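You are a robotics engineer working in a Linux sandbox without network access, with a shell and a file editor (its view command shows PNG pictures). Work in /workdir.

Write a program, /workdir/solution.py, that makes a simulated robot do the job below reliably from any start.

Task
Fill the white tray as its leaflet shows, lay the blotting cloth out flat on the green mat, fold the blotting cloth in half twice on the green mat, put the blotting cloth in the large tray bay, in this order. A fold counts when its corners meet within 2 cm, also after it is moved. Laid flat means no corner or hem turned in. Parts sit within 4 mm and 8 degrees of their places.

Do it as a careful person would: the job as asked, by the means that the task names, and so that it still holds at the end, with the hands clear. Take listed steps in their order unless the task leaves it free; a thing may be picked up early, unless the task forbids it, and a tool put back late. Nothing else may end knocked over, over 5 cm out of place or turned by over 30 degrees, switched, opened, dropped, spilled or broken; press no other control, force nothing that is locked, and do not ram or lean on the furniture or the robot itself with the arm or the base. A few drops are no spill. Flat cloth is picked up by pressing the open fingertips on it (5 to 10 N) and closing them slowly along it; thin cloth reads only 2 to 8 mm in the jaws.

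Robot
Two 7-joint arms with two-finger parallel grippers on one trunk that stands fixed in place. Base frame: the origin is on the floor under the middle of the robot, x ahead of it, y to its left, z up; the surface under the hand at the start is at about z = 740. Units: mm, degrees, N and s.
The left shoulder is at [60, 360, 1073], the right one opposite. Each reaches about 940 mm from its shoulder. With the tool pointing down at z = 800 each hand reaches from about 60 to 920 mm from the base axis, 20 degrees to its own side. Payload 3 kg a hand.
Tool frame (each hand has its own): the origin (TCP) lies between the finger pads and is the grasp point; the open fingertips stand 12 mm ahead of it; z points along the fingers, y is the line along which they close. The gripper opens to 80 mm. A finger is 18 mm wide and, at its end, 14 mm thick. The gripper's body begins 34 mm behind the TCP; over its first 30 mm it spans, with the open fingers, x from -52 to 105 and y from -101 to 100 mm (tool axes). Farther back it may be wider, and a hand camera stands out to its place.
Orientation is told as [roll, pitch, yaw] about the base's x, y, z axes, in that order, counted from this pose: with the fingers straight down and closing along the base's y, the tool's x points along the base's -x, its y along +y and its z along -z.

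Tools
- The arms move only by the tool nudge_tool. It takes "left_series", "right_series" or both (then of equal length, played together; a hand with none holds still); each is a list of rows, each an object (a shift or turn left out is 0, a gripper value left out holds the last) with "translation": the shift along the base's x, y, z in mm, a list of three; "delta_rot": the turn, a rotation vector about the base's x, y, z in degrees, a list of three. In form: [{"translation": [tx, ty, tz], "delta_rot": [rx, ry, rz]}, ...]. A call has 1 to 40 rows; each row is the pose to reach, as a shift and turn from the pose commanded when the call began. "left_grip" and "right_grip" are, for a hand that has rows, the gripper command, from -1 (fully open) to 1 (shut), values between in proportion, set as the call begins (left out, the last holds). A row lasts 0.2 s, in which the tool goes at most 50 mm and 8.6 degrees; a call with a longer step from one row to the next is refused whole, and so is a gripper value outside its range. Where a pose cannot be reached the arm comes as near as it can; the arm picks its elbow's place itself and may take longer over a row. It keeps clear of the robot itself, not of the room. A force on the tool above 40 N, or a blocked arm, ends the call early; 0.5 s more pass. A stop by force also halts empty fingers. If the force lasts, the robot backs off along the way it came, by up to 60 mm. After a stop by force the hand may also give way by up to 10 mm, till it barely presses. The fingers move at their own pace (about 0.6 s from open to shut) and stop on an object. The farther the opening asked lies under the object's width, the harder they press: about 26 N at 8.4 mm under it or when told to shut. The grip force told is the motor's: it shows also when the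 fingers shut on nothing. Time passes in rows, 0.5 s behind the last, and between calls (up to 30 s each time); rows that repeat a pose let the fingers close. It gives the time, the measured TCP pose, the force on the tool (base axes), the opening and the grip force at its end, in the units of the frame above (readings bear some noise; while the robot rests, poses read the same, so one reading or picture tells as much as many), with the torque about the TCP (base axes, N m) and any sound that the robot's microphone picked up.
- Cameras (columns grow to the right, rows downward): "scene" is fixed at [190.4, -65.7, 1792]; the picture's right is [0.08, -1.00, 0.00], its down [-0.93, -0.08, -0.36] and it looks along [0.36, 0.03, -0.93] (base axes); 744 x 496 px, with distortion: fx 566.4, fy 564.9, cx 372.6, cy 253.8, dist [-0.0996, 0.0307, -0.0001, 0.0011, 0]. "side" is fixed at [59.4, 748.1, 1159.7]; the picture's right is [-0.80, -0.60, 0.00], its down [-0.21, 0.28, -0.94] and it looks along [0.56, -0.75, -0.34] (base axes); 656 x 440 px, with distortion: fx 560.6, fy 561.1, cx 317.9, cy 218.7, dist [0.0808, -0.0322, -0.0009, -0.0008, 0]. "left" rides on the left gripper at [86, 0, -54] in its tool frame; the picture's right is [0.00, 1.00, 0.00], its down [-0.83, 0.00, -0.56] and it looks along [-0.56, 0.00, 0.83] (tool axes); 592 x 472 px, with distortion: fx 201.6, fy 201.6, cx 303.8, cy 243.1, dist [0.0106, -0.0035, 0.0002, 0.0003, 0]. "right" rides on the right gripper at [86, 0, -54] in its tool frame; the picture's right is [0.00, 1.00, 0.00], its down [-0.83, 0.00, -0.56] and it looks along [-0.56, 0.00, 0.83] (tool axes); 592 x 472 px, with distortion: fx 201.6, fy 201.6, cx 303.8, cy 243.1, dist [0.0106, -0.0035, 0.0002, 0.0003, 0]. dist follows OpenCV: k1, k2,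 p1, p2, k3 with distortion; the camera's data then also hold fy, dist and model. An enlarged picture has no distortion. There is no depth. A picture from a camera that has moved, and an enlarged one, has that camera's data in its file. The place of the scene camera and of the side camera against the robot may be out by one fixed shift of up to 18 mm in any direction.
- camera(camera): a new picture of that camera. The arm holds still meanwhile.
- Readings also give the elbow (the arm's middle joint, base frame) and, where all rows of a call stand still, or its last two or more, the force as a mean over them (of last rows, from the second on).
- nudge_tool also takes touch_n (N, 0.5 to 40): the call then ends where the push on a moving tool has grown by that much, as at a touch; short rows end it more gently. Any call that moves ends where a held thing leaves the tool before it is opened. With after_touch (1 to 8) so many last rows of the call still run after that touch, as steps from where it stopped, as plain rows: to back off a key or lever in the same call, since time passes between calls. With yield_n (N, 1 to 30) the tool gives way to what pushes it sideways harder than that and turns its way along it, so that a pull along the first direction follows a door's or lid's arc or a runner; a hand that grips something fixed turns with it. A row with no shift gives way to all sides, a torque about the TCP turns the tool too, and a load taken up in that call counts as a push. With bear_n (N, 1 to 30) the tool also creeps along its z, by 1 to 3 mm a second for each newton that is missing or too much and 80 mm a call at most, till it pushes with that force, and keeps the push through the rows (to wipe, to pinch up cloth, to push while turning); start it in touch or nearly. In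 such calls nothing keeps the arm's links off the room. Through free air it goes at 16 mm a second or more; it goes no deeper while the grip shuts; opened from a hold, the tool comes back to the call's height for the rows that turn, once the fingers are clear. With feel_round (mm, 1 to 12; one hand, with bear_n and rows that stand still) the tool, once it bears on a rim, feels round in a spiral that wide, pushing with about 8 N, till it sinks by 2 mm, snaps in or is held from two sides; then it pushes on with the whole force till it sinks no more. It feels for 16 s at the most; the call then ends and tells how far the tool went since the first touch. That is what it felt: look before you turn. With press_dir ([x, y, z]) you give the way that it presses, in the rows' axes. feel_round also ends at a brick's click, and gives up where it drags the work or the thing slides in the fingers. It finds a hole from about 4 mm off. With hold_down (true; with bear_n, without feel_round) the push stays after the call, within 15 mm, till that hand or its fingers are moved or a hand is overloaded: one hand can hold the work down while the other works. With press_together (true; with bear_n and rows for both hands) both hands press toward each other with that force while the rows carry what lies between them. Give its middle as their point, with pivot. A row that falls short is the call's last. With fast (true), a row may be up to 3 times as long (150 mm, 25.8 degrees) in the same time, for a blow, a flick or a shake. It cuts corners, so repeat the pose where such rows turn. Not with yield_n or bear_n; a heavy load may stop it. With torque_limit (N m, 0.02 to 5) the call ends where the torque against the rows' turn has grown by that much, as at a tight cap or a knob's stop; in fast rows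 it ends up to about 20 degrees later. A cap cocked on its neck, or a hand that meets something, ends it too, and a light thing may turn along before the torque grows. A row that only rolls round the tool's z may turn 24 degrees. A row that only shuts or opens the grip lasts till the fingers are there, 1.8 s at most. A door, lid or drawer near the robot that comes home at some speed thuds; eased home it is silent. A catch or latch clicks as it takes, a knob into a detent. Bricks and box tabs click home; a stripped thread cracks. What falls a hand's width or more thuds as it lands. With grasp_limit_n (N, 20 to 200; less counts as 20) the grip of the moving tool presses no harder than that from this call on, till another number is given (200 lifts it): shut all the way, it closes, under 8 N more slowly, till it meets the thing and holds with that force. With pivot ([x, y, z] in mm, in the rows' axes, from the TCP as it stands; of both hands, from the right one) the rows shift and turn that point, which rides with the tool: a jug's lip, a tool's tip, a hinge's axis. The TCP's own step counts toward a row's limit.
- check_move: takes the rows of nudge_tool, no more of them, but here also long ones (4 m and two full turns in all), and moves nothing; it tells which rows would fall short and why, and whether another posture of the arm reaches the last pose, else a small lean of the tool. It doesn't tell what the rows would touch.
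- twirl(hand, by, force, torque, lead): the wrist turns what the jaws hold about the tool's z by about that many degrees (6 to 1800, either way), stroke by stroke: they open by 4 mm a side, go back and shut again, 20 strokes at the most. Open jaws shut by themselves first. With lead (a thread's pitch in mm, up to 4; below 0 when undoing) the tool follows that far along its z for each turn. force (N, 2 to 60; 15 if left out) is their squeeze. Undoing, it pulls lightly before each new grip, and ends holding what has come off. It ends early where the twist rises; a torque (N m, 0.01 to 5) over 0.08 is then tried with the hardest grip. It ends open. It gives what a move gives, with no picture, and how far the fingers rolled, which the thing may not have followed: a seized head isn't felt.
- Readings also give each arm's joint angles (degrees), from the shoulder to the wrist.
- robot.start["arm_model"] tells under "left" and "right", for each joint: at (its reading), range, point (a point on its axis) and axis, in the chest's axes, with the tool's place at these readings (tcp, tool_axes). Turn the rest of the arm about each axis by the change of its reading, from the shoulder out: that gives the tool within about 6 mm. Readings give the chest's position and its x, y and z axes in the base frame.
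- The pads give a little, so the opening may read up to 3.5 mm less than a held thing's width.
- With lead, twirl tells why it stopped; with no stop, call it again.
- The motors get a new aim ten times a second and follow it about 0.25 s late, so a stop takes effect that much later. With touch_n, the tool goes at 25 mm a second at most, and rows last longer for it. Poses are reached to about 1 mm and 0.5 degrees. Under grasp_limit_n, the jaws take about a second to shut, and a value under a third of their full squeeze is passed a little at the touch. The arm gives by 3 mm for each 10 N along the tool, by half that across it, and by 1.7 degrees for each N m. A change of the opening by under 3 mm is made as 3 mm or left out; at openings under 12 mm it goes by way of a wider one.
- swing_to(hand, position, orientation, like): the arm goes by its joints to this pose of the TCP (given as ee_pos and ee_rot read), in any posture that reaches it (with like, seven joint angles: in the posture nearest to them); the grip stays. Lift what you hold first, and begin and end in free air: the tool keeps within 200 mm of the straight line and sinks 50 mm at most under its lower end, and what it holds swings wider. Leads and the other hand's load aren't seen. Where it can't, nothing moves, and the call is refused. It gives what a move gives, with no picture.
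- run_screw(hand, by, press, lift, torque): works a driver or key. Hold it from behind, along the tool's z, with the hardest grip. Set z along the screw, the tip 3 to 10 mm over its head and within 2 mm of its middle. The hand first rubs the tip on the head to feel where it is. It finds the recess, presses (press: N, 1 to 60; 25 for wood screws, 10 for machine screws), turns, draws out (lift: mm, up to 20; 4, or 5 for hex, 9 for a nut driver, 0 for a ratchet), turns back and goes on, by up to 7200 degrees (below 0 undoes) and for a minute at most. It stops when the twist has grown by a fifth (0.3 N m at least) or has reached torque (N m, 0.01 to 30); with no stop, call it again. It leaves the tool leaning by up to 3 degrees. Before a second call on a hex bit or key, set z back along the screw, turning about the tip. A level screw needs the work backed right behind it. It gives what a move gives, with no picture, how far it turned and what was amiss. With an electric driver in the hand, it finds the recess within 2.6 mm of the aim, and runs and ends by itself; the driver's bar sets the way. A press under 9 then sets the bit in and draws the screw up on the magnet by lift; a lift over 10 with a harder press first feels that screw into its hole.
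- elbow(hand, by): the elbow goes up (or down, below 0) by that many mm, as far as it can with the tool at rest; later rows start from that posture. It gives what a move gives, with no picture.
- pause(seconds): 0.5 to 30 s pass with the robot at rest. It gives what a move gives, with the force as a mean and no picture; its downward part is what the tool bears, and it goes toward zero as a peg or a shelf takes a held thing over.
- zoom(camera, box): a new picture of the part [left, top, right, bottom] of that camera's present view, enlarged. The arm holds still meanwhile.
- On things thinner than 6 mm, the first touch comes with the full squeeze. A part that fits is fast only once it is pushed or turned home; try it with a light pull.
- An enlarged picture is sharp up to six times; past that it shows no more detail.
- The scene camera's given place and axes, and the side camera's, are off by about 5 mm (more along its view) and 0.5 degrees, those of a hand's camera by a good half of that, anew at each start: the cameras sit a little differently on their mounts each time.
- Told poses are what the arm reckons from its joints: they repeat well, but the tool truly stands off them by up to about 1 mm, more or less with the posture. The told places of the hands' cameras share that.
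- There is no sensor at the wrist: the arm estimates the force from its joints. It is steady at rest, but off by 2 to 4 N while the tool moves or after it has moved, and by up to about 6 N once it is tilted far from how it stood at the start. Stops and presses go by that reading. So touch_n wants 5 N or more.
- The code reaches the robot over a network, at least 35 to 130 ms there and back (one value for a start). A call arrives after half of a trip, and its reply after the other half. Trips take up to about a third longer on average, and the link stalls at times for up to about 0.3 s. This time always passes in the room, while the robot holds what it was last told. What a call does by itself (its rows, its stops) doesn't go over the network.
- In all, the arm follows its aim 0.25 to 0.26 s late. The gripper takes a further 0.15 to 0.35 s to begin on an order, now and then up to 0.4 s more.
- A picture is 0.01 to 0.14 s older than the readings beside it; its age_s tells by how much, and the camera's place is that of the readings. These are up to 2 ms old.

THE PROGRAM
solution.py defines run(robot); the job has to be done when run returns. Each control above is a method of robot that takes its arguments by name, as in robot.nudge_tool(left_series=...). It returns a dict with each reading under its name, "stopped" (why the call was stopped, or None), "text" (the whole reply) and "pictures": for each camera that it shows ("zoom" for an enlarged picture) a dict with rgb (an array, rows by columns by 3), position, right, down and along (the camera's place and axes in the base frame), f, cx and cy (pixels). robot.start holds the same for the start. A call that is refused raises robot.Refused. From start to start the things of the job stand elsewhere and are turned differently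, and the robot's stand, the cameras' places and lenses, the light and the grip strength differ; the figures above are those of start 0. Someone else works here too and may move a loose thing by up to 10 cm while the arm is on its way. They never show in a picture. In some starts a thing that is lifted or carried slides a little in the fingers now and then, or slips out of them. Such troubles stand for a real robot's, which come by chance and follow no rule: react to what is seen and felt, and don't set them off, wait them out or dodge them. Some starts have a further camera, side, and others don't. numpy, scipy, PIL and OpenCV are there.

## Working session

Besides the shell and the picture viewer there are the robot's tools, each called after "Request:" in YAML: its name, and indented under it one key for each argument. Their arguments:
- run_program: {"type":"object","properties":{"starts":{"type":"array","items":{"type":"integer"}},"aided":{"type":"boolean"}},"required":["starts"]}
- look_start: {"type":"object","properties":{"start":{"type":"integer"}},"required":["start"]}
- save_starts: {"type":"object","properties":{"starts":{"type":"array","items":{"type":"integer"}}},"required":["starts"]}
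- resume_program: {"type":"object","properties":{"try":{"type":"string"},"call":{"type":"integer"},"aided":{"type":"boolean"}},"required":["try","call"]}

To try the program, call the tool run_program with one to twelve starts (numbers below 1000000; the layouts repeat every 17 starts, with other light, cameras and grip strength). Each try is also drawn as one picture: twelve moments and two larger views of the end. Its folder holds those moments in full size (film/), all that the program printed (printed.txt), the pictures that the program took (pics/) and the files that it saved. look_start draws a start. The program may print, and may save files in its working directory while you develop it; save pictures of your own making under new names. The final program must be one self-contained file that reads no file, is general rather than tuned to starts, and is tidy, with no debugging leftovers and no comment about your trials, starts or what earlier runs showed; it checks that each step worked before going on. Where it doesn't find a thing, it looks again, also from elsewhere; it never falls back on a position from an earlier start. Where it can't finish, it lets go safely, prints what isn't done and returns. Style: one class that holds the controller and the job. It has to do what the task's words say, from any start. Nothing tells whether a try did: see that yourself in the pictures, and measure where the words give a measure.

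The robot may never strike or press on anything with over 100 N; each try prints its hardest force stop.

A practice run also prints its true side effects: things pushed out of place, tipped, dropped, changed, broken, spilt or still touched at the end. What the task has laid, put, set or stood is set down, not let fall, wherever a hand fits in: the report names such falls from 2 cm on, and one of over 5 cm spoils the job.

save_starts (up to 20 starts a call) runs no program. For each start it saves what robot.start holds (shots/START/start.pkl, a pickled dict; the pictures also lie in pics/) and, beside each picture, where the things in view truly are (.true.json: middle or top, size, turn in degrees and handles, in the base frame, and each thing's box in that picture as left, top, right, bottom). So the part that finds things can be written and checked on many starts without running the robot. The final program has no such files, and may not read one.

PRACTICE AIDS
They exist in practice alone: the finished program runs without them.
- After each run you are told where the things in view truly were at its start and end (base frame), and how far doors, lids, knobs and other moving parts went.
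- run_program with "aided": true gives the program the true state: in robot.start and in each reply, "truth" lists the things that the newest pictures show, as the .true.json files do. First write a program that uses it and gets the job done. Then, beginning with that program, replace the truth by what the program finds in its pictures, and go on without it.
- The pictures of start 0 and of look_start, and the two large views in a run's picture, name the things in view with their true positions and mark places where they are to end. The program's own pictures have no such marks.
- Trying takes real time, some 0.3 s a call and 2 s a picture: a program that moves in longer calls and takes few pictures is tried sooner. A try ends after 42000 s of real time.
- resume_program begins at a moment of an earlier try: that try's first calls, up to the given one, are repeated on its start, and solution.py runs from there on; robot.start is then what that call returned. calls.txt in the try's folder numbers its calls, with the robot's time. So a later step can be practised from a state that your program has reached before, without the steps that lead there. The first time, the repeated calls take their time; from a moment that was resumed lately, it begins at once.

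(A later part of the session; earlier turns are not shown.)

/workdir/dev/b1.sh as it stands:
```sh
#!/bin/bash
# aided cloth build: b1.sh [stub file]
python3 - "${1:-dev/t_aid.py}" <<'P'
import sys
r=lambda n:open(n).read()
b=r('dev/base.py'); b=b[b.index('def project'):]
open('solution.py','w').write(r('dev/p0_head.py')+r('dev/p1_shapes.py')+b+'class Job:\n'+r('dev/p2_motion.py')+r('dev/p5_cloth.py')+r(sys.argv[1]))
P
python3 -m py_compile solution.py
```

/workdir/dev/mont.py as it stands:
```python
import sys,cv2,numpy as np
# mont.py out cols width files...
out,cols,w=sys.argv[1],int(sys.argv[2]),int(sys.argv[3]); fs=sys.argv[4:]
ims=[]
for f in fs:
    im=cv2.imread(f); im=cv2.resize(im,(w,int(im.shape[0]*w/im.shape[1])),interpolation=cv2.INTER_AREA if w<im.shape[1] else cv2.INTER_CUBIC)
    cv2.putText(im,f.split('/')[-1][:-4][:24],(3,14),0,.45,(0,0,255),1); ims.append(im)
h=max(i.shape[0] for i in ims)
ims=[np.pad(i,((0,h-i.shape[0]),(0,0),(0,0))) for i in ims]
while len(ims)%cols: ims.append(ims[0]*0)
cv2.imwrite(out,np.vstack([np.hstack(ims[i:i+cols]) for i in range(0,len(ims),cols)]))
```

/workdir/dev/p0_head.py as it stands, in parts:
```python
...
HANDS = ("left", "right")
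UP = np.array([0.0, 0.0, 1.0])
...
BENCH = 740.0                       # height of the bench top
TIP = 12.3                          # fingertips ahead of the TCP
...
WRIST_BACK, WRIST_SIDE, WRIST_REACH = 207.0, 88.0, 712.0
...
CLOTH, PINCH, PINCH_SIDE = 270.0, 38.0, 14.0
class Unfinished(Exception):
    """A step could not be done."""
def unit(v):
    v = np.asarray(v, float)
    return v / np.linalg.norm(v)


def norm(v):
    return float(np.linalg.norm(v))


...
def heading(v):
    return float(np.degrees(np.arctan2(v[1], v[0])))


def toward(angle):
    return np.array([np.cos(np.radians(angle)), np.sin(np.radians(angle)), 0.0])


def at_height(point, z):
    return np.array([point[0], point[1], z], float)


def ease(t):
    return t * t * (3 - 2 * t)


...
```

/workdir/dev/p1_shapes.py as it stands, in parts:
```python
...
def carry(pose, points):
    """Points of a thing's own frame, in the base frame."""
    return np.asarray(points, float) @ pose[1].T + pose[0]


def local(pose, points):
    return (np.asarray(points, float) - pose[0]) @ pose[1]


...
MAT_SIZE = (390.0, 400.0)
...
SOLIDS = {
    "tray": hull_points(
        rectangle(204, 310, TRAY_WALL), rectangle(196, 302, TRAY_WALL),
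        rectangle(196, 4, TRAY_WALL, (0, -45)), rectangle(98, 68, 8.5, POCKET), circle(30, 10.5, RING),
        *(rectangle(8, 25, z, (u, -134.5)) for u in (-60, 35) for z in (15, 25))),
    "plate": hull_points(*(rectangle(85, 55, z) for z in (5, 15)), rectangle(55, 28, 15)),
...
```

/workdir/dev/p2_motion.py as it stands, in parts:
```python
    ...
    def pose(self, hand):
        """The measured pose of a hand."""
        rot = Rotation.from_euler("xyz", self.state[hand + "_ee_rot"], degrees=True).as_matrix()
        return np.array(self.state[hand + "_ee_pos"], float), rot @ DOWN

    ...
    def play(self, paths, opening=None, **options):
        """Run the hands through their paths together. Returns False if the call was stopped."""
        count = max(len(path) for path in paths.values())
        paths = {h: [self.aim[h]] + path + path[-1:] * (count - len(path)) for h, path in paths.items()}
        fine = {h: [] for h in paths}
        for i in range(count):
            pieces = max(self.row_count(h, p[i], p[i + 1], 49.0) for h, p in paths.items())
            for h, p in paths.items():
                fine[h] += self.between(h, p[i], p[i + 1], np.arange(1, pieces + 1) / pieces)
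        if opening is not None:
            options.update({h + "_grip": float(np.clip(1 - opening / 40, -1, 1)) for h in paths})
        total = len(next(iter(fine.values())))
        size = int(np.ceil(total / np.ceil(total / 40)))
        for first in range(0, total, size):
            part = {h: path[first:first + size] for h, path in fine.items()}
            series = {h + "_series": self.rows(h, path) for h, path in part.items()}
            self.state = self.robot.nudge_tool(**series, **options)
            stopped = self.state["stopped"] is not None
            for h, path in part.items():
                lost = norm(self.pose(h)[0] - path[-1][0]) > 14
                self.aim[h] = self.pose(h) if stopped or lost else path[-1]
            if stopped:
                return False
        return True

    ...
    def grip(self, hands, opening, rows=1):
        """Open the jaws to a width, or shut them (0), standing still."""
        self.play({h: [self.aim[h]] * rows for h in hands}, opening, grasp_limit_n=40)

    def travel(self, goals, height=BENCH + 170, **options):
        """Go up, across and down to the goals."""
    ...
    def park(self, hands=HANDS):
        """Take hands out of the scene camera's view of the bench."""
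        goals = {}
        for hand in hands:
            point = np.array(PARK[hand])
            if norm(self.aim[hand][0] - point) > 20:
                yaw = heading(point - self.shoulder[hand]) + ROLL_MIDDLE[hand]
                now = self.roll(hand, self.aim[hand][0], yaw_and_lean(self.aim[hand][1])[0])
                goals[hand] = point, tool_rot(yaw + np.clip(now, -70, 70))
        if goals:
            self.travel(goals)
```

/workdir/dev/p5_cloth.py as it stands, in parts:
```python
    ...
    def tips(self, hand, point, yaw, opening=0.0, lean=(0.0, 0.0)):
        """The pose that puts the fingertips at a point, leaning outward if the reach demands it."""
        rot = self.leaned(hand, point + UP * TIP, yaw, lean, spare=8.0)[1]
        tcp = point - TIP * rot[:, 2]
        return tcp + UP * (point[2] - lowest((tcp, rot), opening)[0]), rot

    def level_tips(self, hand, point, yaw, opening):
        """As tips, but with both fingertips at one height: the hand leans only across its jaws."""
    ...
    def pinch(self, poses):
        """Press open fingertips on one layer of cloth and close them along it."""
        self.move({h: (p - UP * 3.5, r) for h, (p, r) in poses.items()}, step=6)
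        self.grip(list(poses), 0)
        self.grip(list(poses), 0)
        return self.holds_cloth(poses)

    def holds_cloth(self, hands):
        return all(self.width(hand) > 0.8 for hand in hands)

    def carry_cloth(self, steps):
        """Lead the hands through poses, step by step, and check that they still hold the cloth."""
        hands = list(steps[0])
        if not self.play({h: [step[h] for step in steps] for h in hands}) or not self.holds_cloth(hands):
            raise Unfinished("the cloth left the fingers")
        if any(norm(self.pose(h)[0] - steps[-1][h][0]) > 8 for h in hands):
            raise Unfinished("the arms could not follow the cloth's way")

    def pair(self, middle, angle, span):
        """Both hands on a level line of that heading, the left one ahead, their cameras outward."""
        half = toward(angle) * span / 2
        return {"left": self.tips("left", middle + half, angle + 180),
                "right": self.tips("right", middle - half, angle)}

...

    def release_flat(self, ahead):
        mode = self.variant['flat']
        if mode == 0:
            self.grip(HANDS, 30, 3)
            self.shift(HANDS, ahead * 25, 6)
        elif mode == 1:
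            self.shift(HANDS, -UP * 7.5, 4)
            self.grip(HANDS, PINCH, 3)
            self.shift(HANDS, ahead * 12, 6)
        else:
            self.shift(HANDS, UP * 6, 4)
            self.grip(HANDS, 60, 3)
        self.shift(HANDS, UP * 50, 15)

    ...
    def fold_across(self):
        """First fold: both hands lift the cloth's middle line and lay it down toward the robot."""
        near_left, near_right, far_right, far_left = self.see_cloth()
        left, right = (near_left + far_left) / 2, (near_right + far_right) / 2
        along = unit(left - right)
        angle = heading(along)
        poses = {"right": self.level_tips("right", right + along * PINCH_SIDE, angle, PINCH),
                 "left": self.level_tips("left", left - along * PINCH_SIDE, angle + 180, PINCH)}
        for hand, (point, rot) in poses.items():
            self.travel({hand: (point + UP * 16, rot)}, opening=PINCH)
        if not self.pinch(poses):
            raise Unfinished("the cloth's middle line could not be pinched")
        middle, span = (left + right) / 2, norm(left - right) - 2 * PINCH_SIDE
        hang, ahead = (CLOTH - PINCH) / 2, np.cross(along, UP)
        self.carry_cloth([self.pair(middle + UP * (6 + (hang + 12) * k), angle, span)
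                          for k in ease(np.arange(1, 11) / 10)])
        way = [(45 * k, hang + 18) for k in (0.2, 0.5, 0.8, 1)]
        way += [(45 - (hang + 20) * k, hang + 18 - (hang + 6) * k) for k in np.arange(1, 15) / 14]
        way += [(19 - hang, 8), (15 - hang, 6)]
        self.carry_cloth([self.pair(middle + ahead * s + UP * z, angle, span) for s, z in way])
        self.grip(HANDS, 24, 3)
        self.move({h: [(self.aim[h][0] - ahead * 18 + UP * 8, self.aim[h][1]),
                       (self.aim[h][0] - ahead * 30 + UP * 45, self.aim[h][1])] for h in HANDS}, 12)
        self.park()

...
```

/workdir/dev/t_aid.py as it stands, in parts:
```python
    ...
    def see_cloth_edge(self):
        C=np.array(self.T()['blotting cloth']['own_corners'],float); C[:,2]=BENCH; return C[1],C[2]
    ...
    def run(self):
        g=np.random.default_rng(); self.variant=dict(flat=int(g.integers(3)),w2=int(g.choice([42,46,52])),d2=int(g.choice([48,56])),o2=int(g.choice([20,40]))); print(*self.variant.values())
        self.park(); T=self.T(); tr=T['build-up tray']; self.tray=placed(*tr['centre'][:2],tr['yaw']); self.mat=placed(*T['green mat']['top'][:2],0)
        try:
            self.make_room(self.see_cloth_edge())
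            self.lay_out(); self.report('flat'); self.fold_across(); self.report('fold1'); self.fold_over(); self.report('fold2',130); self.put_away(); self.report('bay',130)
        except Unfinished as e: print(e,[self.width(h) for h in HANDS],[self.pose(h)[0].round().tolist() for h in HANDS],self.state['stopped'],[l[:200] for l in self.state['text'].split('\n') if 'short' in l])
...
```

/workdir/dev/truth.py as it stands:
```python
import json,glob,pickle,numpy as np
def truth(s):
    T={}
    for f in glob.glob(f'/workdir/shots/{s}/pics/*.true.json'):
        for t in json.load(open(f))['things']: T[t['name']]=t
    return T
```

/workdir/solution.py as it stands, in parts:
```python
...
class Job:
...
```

Request:
run_program:
  starts: [7]

```text
start 7: the program ran to its end; ended at 102 s after 80 calls; force stops 0; side effects: none; picture: runs/032_start7/film.png
truly, at the start (base frame, mm): build-up tray middle [591.0, -134.0, 752.0], turned -156.0 degrees; welled mixing plate middle [820.0, 153.0, 747.0], turned 34.0 degrees; rinsing cup middle [709.0, 309.0, 765.0], turned 28.0 degrees; build-up brush middle [838.0, -40.0, 763.0], turned -116.0 degrees; blotting cloth middle [555.0, 192.0, 743.0], its own corners [[409.0, 230.0, 741.0], [431.0, 101.0, 741.0], [688.0, 95.0, 741.0], [638.0, 123.0, 753.0]], 59% lying open; green mat top [605.0, -355.0, 740.0], turned -90.0 degrees; large tray bay top [614.0, -183.0, 744.0], turned -156.0 degrees; premolar die middle [850.0, -244.0, 760.0], turned -90.0 degrees; premolar section middle [850.0, -203.0, 762.0], turned -90.0 degrees; incisor section middle [851.0, -286.0, 763.0], turned -90.0 degrees; molar die middle [850.0, -328.0, 760.0], turned -90.0 degrees; canine die middle [895.0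, -244.0, 760.0], turned -90.0 degrees; double molar section middle [895.0, -202.0, 762.0], turned -90.0 degrees; single molar section middle [895.0, -286.0, 762.0], turned -90.0 degrees; die rack middle [895.0, -265.0, 753.0], turned -90.0 degrees; canine section middle [895.0, -328.0, 763.0], turned -90.0 degrees
truly, at the end (base frame, mm): build-up tray middle [591.0, -134.0, 752.0], turned -156.0 degrees; welled mixing plate middle [820.0, 153.0, 747.0], turned 34.0 degrees; rinsing cup middle [709.0, 309.0, 765.0], turned 28.0 degrees; build-up brush middle [838.0, -40.0, 763.0], turned -116.0 degrees; blotting cloth middle [555.0, 192.0, 743.0], its own corners [[409.0, 230.0, 741.0], [431.0, 101.0, 741.0], [688.0, 95.0, 741.0], [638.0, 123.0, 753.0]], 59% lying open; green mat top [605.0, -355.0, 740.0], turned -90.0 degrees; large tray bay top [614.0, -183.0, 744.0], turned -156.0 degrees
up 6 short
98.9
102.2
```

```bash
cd /workdir && cat > dev/kin.py <<'E'
import numpy as np,pickle
from scipy.spatial.transform import Rotation as Ro
M=pickle.load(open('/workdir/shots/0/start.pkl','rb'))['arm_model']
def frames(h,q):
    m=M[h]; T=np.eye(4); T[:3,3]=[0,0,1073.]; P=[];A=[]
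    for i in range(7):
        a=np.array(m['axis'][i]);a/=np.linalg.norm(a);p=np.array(m['point'][i])
        P.append(T[:3,:3]@p+T[:3,3]);A.append(T[:3,:3]@a)
        R=Ro.from_rotvec(a*np.radians(q[i]-m['at'][i])).as_matrix(); S=np.eye(4);S[:3,:3]=R;S[:3,3]=p-R@p;T=T@S
    return np.array(P),np.array(A),T[:3,:3]@np.array(m['tcp'])+T[:3,3],T[:3,:3]@np.array(m['tool_axes']).T
def caps(h,q):
    P,A,t,R=frames(h,q)
    sh,el,wr=P[1],P[3],P[5]
    up=-A[2]; fore=-A[4]; side=A[5]; z=R[:,2]
    if fore@(wr-el)<0: fore=-fore
    C=[(sh-[0,0,333],sh-[0,0,50],60),(sh-60*A[1],sh+60*A[1],60),(sh+up*96,sh+up*246,60),(el-60*A[3],el+60*A[3],60),
       (wr-fore*310,wr-fore*210,60),(wr-fore*200+SIDE*80*side,wr-fore*60+SIDE*80*side,30),(wr-SIDE*10*side,wr+SIDE*70*side,50),
       (t-z*(207+60),t-z*127,44),(t-z*70-R[:,1]*65,t-z*70+R[:,1]*65,38),(t-z*68,t-z*68+R[:,0]*90,22)]
    return C
SIDE=1
def seg(a,b,c,d):
    s=np.linspace(0,1,13)[:,None];p=a+(b-a)*s;u=d-c
    k=np.clip((p-c)@u/(u@u),0,1)[:,None];return np.linalg.norm(p-c-k*u,axis=1).min()
def gap(ql,qr):
    L,R=caps('left',ql),caps('right',qr)
    return min((seg(a,b,c,d)-r-s,i,j) for i,(a,b,r) in enumerate(L) for j,(c,d,s) in enumerate(R))
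E
cat > /tmp/a.py <<'E'
import sys;sys.path.insert(0,'/workdir/dev')
import kin;from kin import *
log=pickle.load(open('/workdir/runs/032_start7/log.pkl','rb'))
for e in log:
    g=[]
    for s in (1,-1):
        kin.SIDE=s; x=gap(e['left'][0],e['right'][0]); g.append((round(x[0]),x[1],x[2]))
    print(e['tag'][:6],int(e['short']),*[str(np.round(e[h][0]).astype(int).tolist()).replace(' ','') for h in ('left','right')],g)
E
python3 /tmp/a.py | awk 'NR<=2 || NR%2==0 || /^up/'
```

```text
start 0 [5,5,5,125,-1,50,10] [10,-3,5,137,0,46,14] [(303, 8, 8), (303, 8, 8)]
park 0 [-28,-41,-17,156,-12,64,20] [-30,-32,-22,149,-13,61,25] [(448, 3, 3), (448, 3, 3)]
gorigh 0 [-28,-41,-17,156,-12,64,20] [-6,-50,2,170,1,60,39] [(434, 3, 3), (434, 3, 3)]
gorigh 0 [-28,-41,-17,156,-12,64,20] [14,-16,25,151,10,44,53] [(335, 1, 6), (348, 1, 9)]
gorigh 0 [-28,-40,-17,156,-12,64,20] [26,27,29,115,-19,43,69] [(213, 1, 6), (234, 1, 9)]
goleft 0 [-19,-41,-16,158,-12,62,7] [31,38,23,114,-25,34,73] [(232, 1, 6), (266, 0, 9)]
goleft 0 [-1,-34,-16,158,-11,56,-22] [31,38,23,114,-25,34,73] [(192, 8, 7), (192, 8, 7)]
goleft 0 [16,-20,-18,151,-8,49,-54] [31,38,23,114,-25,34,73] [(125, 8, 7), (125, 8, 7)]
goleft 0 [28,-4,-18,140,-2,45,-94] [31,38,23,114,-25,34,73] [(91, 8, 7), (60, 6, 7)]
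goleft 0 [30,12,-12,123,3,45,-136] [31,38,23,114,-25,34,73] [(57, 6, 7), (29, 6, 7)]
goleft 0 [28,32,-6,110,5,38,-163] [31,38,23,114,-25,34,73] [(48, 6, 7), (14, 6, 6)]
up 0 [29,37,-7,109,7,35,-164] [30,36,24,114,-24,35,72] [(26, 4, 7), (2, 5, 7)]
up 0 [29,35,-7,109,6,36,-164] [30,35,24,114,-24,36,72] [(23, 4, 7), (-2, 5, 7)]
up 0 [35,34,-13,110,12,38,-167] [29,33,25,115,-22,37,71] [(12, 4, 7), (0, 5, 7)]
up 0 [42,33,-21,109,18,40,-171] [28,31,26,115,-21,39,70] [(2, 4, 7), (2, 4, 7)]
up 0 [46,32,-25,109,20,42,-172] [28,29,27,115,-20,40,70] [(-3, 4, 7), (-3, 4, 7)]
up 0 [50,32,-30,109,22,45,-174] [27,28,28,115,-19,42,69] [(-11, 4, 7), (-11, 4, 7)]
up 1 [51,30,-31,109,21,46,-173] [27,27,28,115,-19,42,69] [(-1, 4, 7), (-1, 4, 7)]
turn 0 [45,40,-27,112,30,35,-171] [30,39,24,113,-28,33,62] [(24, 4, 7), (21, 5, 7)]
turn 0 [46,36,-32,122,35,32,-162] [27,40,27,112,-32,34,45] [(44, 4, 7), (10, 5, 7)]
turn 0 [47,30,-36,133,41,27,-152] [22,42,32,112,-37,36,28] [(58, 6, 7), (13, 5, 7)]
turn 0 [51,24,-41,146,47,21,-142] [20,44,34,112,-40,37,10] [(68, 6, 7), (19, 5, 7)]
turn 0 [57,17,-44,159,54,14,-129] [17,45,38,112,-44,39,-8] [(85, 6, 7), (29, 6, 7)]
lift 0 [127,29,-119,162,40,41,-118] [8,32,49,114,-33,48,-14] [(100, 6, 7), (40, 6, 7)]
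lift 0 [132,46,-134,154,34,66,-118] [1,21,58,110,-21,60,-22] [(100, 6, 7), (40, 6, 7)]
across 0 [139,52,-133,149,36,75,-108] [-14,-3,63,122,3,59,-43] [(113, 6, 6), (55, 6, 7)]
across 0 [146,49,-121,139,42,76,-89] [-9,-29,42,142,22,62,-72] [(86, 6, 6), (82, 6, 6)]
across 0 [139,41,-102,120,42,75,-70] [-12,-41,25,154,18,64,-91] [(80, 6, 6), (85, 6, 6)]
across 0 [117,44,-77,92,43,80,-55] [-23,-40,9,156,7,63,-109] [(55, 7, 6), (90, 6, 6)]
lay 0 [93,56,-59,65,46,81,-49] [-27,-17,5,150,2,47,-114] [(47, 7, 6), (94, 6, 6)]
lay 0 [74,73,-51,49,52,68,-54] [-24,17,7,133,-4,30,-104] [(75, 7, 6), (120, 6, 6)]
back 0 [74,79,-49,51,57,55,-57] [-23,30,5,127,-7,24,-102] [(90, 7, 6), (137, 6, 6)]
back 0 [80,78,-52,53,55,69,-51] [-26,22,5,142,-7,16,-104] [(62, 7, 6), (101, 6, 6)]
back 0 [94,69,-51,73,55,62,-52] [-30,16,5,156,-8,9,-107] [(57, 7, 6), (49, 5, 1)]
back 0 [94,56,-35,86,38,50,-43] [-34,10,2,168,-11,2,-111] [(49, 7, 6), (27, 5, 1)]
back 0 [76,45,-5,95,5,40,-22] [-36,8,-11,174,-41,-2,-96] [(73, 8, 0), (30, 6, 1)]
close 0 [57,68,-4,52,4,58,-36] [-39,25,17,138,-23,19,-92] [(77, 7, 6), (133, 7, 6)]
close 0 [57,68,-4,52,4,55,-36] [-38,25,17,139,-23,19,-91] [(69, 7, 6), (123, 7, 7)]
close 0 [58,68,-4,52,4,52,-36] [-37,24,18,139,-23,19,-89] [(57, 7, 6), (107, 7, 7)]
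close 0 [58,68,-4,53,4,48,-36] [-36,24,18,140,-23,18,-88] [(48, 7, 6), (94, 7, 7)]
close 0 [58,69,-4,53,4,45,-35] [-35,24,18,140,-23,18,-87] [(37, 7, 6), (79, 8, 8)]
close 0 [59,69,-3,54,4,42,-35] [-34,24,18,141,-23,18,-86] [(28, 7, 6), (63, 8, 8)]
fwd 0 [56,68,-3,52,3,59,-37] [-40,25,18,138,-22,20,-93] [(87, 7, 6), (143, 7, 6)]
swing 0 [-60,-40,13,156,9,63,-43] [-61,-29,8,151,4,58,-112] [(321, 3, 3), (321, 3, 3)]
```

```bash
cd /workdir
cat >> dev/kin.py <<'E'
from scipy.optimize import least_squares
def ik(h,pose,q0=None):
    az=np.degrees(np.arctan2(pose[0][1]-(360 if h=='left' else -360),pose[0][0]-60)); sg=-1 if M[h]['axis'][0][2]<0 else 1
    def full(x): return np.r_[x[:2],0,x[2:]]
    def f(x):
        _,_,t,R=frames(h,full(x)); return np.r_[t-pose[0],300*Ro.from_matrix(R@pose[1].T).as_rotvec()]
    if q0 is None:
        best=None
        for j7 in (-120,0,120):
            r=least_squares(f,[sg*az,30,110,0,40,j7],method='lm',max_nfev=300)
            if best is None or r.cost<best.cost-1e-3: best=r
            if r.cost<1e-2 and r.x[2]>0: break
        r=best
    else: r=least_squares(f,np.delete(q0,2),method='lm',max_nfev=200)
    return full(r.x),np.sqrt(2*r.cost)
E
cat > dev/off.py <<'E'
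import sys,numpy as np
sys.path.insert(0,'/workdir/dev')
r=lambda n:open('/workdir/dev/'+n).read()
exec(r('p0_head.py')+r('p1_shapes.py')+'class Job:\n'+r('p2_motion.py')+r('p5_cloth.py'))
J=Job(); J.shoulder={"left":np.array([60,360,1073.]),"right":np.array([60,-360,1073.])}
from truth import truth
import kin
E
cat > /tmp/a.py <<'E'
exec(open('/workdir/dev/off.py').read())
for s in (15,7,10,1,0,6,13,3):
    C=np.array(truth(s)['blotting cloth']['own_corners'],float);C[:,2]=740
    near,far=C[1],C[2];along=unit(far-near);angle=heading(along);inw=np.cross(UP,along)
    piv=near+along*14+inw*24
    out=[]
    for lean in (0,20):
        q={h:None for h in HANDS};g=[]
        for a,z,dx in ((0,0,0),(0,40,0),(15,60,10),(30,90,25),(45,140,45),(60,200,65),(75,270,85),(90,312,100)):
            a=angle+(90-angle)*a/90;half=toward(a)*120;m=piv+half+[dx,0,z]
            P={'left':J.tips('left',m+half,a+180),'right':J.tips('right',m-half,a,lean=lean*np.array([0.3,1]))}
            for h in HANDS: q[h],e=kin.ik(h,P[h],q[h])
            g.append(round(kin.gap(q['left'],q['right'])[0]))
        out.append(g)
    print(s,out,q['left'].round())
E
python3 /tmp/a.py
```

```text
15 [[49, 42, 68, 82, 97, 114, 134, 151], [60, 80, 121, 138, 154, 172, 191, 191]] [  3. -19.   0. 140.   0.  59. -87.]
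7 [[34, 27, 54, 79, 93, 110, 130, 143], [65, 84, 121, 136, 152, 169, 188, 191]] [ -1. -10.   0. 131.   0.  59. -91.]
10 [[43, 36, 60, 79, 93, 109, 129, 146], [69, 89, 121, 136, 152, 169, 187, 191]] [ -1. -16.   0. 137.   0.  59. -91.]
1 [[30, 24, 47, 74, 88, 103, 121, 138], [92, 102, 120, 135, 149, 165, 181, 191]] [ -7.  -6.   0. 127.   0.  59. -97.]
0 [[39, 29, 42, 62, 80, 94, 111, 131], [94, 94, 112, 129, 143, 158, 172, 185]] [ -14.  -13.    0.  135.    0.   59. -104.]
6 [[19, 10, 15, 34, 63, 103, 133, 156], [74, 67, 91, 117, 136, 151, 164, 177]] [ -19.   -2.    0.  122.    0.   60. -109.]
13 [[51, 39, 41, 50, 65, 83, 99, 122], [87, 87, 105, 121, 129, 148, 160, 172]] [ -23.  -17.    0.  138.    0.   59. -113.]
3 [[64, 64, 72, 82, 95, 110, 129, 150], [65, 108, 131, 138, 153, 169, 187, 191]] [ -1. -39.   0. 156.   0.  63. -91.]
```

```bash
cd /workdir && python3 dev/mont.py /tmp/a.png 4 400 runs/031_start3/pics/036_zoom.png runs/031_start3/pics/053_zoom.png runs/031_start13/pics/036_zoom.png runs/031_start13/pics/053_zoom.png
```

```text
(no output)
```

View /tmp/a.png

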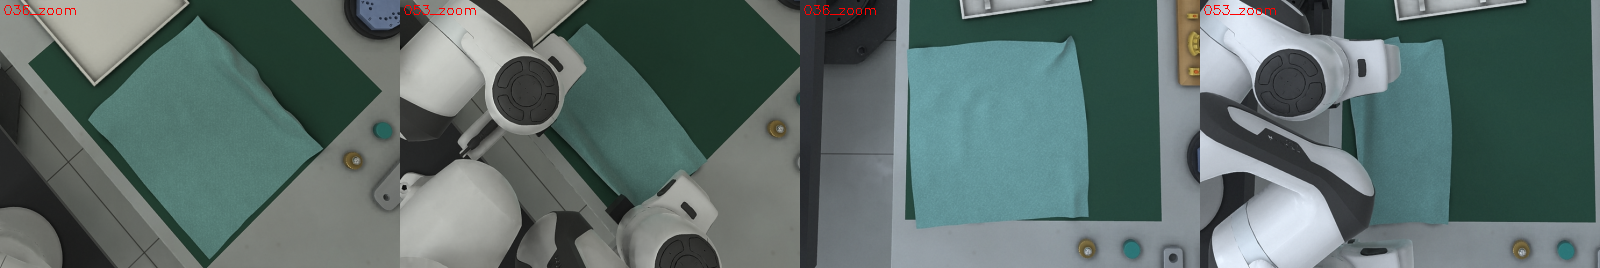

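```bash
cd /workdir && sed -n 1,200p dev/t_fold.py | cut -c1-260 | head -50; python3 dev/mont.py /tmp/a.png 2 700 runs/031_start3/pics/053_zoom.png runs/031_start13/pics/053_zoom.png
```

```text
#HEAD2
    def lay(self,hands,d,hang,layers,to=0):
        A=dict(self.aim); z=BENCH+TIP
        def P(s,zz): return {h:(at_height(A[h][0]+d*s,z+zz),A[h][1]) for h in hands}
        self.seq([P(0,6+k*(hang+12)) for k in ease(np.arange(1,11)/10)])
        self.snap('up',A[hands[0]][0],200,('side',))
        S=[P(-20*k+to*k,hang+18) for k in (.3,.7,1)]
        S+=[P(to-20+k*(hang+20),hang+18-k*(hang+8-layers)) for k in np.arange(1,15)/14]+[P(to+hang+6,6+layers),P(to+hang+10,4+layers)]
        self.seq(S); self.robot.zoom(camera='right',box=[214,260,394,395])
        self.grip(hands,24,3); self.robot.zoom(camera='right',box=[214,260,394,395])
        self.move({h:[(self.aim[h][0]+d*18+UP*8,A[h][1]),(self.aim[h][0]+d*30+UP*45,A[h][1])] for h in hands},12); self.park()
    def run(self):
        C=np.array(things(self.robot.start)['blotting cloth']['own_corners'],float); ctr=C.mean(0); w=38
        L,R=(C[0]+C[1])/2,(C[2]+C[3])/2; t=unit(L-R); ang=heading(t); n=toward(ang-90)
        self.pinch({'right':(R+t*14,tool_rot(ang)),'left':(L-t*14,tool_rot(ang-180))},1,w)
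        self.lay(list(HANDS),-n,135-w/2,2,-40)
        C=self.snap('fold1',ctr,170,('scene',)); print('gaps',np.round(C[1]-C[0]),np.round(C[2]-C[3]))
        L,R=(C[0]+C[1])/2,(C[2]+C[3])/2; t=unit(at_height(L-R,0)); ang=heading(t); n=toward(ang-90); w=40
        self.pinch({'right':((L+R)/2-n*62,tool_rot(ang-90))},2,w)
        self.lay(['right'],-t,135-w/2,4,0)
        C=self.snap('fold2',ctr,170,('scene',))
        w=44; M=C.mean(0)
        self.pinch({'right':(M-n*62-t*(130-w/2-2),tool_rot(ang-90))},4,w)
        self.lay(['right'],-t,135-w,4,-60)
        C=self.snap('moved',ctr,170,('scene',))
def run(robot):
    try: Job0(robot).run()
    except Unfinished: pass
```

View /tmp/a.png

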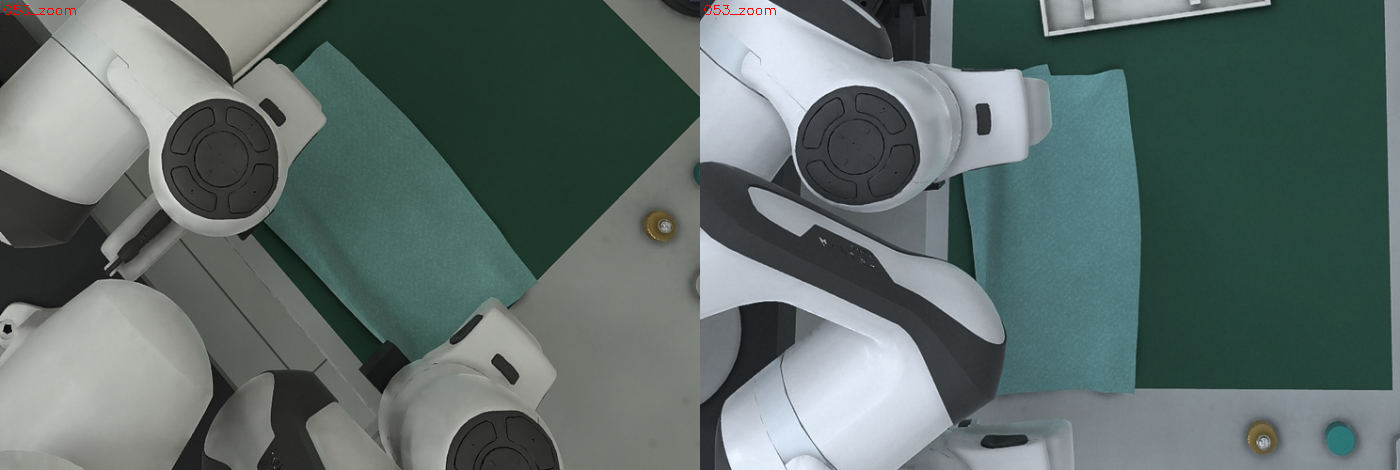

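```bash
cd /workdir && python3 - <<'E'
import re
p=open('dev/p2_motion.py').read()
p=p.replace('''            for h, path in part.items():
                lost = norm(self.pose(h)[0] - path[-1][0]) > 14
                self.aim[h] = self.pose(h) if stopped or lost else path[-1]
            if stopped:
                return False
''','''            stopped |= any(norm(self.pose(h)[0] - path[-1][0]) > 14 for h, path in part.items())
            stopped |= "out of reach" in self.state["text"]
            for h, path in part.items():
                self.aim[h] = self.pose(h) if stopped else path[-1]
            if stopped:
                return False
''').replace('Returns False if the call was stopped.','Returns False if they did not get to the end.')
p=p.replace('''        if goals:
            self.travel(goals)''','''        if goals and not self.travel(goals):
            for hand, goal in goals.items():
                self.raise_elbows([hand])
                self.travel({hand: goal})
        self.raise_elbows(hands)

    def raise_elbows(self, hands=HANDS):
        """Bring elbows that have drifted sideways back up, the tools at rest."""
        for hand in hands:
            point, rot = self.pose(hand)
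            side = unit(np.cross(UP, point - WRIST_BACK * rot[:, 2] - self.shoulder[hand]))
            if abs((self.state[hand + "_elbow"] - self.shoulder[hand]) @ side) > 110:
                self.state = self.robot.elbow(hand=hand, by=300)
                print('elbow',hand,np.round(self.state[hand+'_joint angles'][:3]))''')
open('dev/p2_motion.py','w').write(p)
p=open('dev/p5_cloth.py').read()
a=p.index('    def pair(');b=p.index('    def release_flat')
p=p[:a]+'''    def pair(self, middle, angle, span, lean=(0.0, 0.0)):
        """Both hands on a level line of that heading, the left one ahead, their cameras outward."""
        half = toward(angle) * span / 2
        return {"left": self.tips("left", middle + half, angle + 180),
                "right": self.tips("right", middle - half, angle, lean=lean)}

    @staticmethod
    def laying_way(hang, last=7.0):
        """Way (ahead, up) of the fingertips that lays down cloth hanging from them; it touches at 0."""
        count = int(hang / 10)
        way = [(-22.0, hang + 48), (-16.0, hang + 34), (-7.0, hang + 21)]
        return way + [((hang + 4) * k, last + (hang + 12 - last) * (1 - k) ** 1.1) for k in np.arange(count + 1) / count]

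    # ---------------------------------------------------------------- laying the cloth out

    def cloth_place(self):
        """Middle of the flat cloth on the mat: at easy reach, and as far left as the tray allows."""
        tray = local(self.mat, carry(self.tray, SOLIDS["tray"]))
        left = np.clip(tray[:, 1].min() - 24, CLOTH + 12 - MAT_SIZE[1] / 2, MAT_SIZE[1] / 2 - 15)
        room = (MAT_SIZE[0] - CLOTH) / 2 - 16
        return carry(self.mat, [np.clip(500 - self.mat[0][0], -room, room), left - CLOTH / 2, 0])

    def lay_out(self):
        near, far = self.see_cloth_edge()
        along = unit(far - near)
        angle, inward = heading(along), np.cross(UP, along)
        spots = {"right": near + along * PINCH_SIDE, "left": far - along * PINCH_SIDE}
        poses = {}
        for hand, yaw in (("right", angle), ("left", angle + 180)):
            poses[hand] = self.level_tips(hand, spots[hand] + inward * (PINCH / 2 + 5), yaw, PINCH)
            self.travel({hand: (poses[hand][0] + UP * 16, poses[hand][1])}, opening=PINCH)
        if not self.pinch(poses):
            raise Unfinished("the cloth's corners could not be pinched")
        hang, span = CLOTH - PINCH - 5, CLOTH - 2 * PINCH_SIDE - 3
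        held = {h: at_height(carry(self.aim[h], [0, 0, TIP]), BENCH + 6) for h in HANDS}
        first_span, forward = norm(held["left"] - held["right"]), max(0.0, 510 - held["right"][0])
        steps = []
        for k in ease(np.arange(1, 25) / 24):
            turned, width = angle + (90 - angle) * k, first_span + (span - first_span) * min(1, 3 * k)
            middle = held["right"] + toward(turned) * width / 2 + [forward * k, 0, (hang + 85) * k]
            steps.append(self.pair(middle, turned, width, np.array([5, 18]) * min(1, 6 * k, 2 - 2 * k)))
        self.carry_cloth(steps)
        self.raise_elbows()
        place, ahead = self.cloth_place(), self.mat[1][:, 0]
        square, touch = heading(ahead) + 90, place - ahead * (CLOTH / 2 - 4)
        way = [touch + ahead * s + UP * z for s, z in self.laying_way(hang)]
        over = at_height(way[0], middle[2])
        self.carry_cloth([self.pair(middle + (over - middle) * [k ** 2, k, k], 90 + (square - 90) * k, span)
                          for k in ease(np.arange(1, 25) / 24)])
        self.raise_elbows()
        self.carry_cloth([self.pair(point, square, span) for point in [(over + way[0]) / 2] + way])
        self.release_flat(ahead)
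        self.park()
        print('wanted', place.round()[:2].tolist())

'''+p[b:]
a=p.index('        self.carry_cloth([self.pair(middle + UP * (6 + (hang + 12)');b=p.index('        self.grip(HANDS, 24, 3)')
p=p[:a]+'''        way = [(62 * k ** 3, 6 + (hang + 42) * k) for k in ease(np.arange(1, 13) / 12)]
        way += [(40 - s, z) for s, z in self.laying_way(hang, 9)] + [(30 - hang, 6)]
        self.carry_cloth([self.pair(middle + ahead * s + UP * z, angle, span) for s, z in way])
'''+p[b:]
p=p.replace('''        if not self.play({h: [step[h] for step in steps] for h in hands}) or not self.holds_cloth(hands):
''','''        self.play({h: [step[h] for step in steps] for h in hands})
        if not self.holds_cloth(hands):
''')
open('dev/p5_cloth.py','w').write(p)
p=open('dev/t_aid.py').read()
p=p.replace("flat=int(g.integers(3))","flat=int(g.integers(2))")
open('dev/t_aid.py','w').write(p)
E
grep -rn "out of reach" runs/0[12]*/printed.txt | head -3 | cut -c1-300; bash dev/b1.sh
```

```text
runs/012_start4/printed.txt:6:SHORT right [651.7 207.2 874.4] [651.41003196 207.06057687 752.3       ] ['right hand out of reach, approached as far as the arm can: row 34 (row 34: the arm would meet the other arm; short by 36.0 mm and 0.0 degrees)']
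runs/012_start6/printed.txt:7:SHORT ['left hand out of reach, approached as far as the arm can: row 10 (row 10: the arm would meet the other arm; short by 17.0 mm and 1.0 degrees)']
runs/012_start8/printed.txt:6:SHORT right [624.1 224.9 897.4] [624.566766   224.32931775 752.3       ] ['right hand out of reach, approached as far as the arm can: row 34 (row 34: the arm would meet the other arm; short by 24.0 mm and 0.0 degrees)']
```

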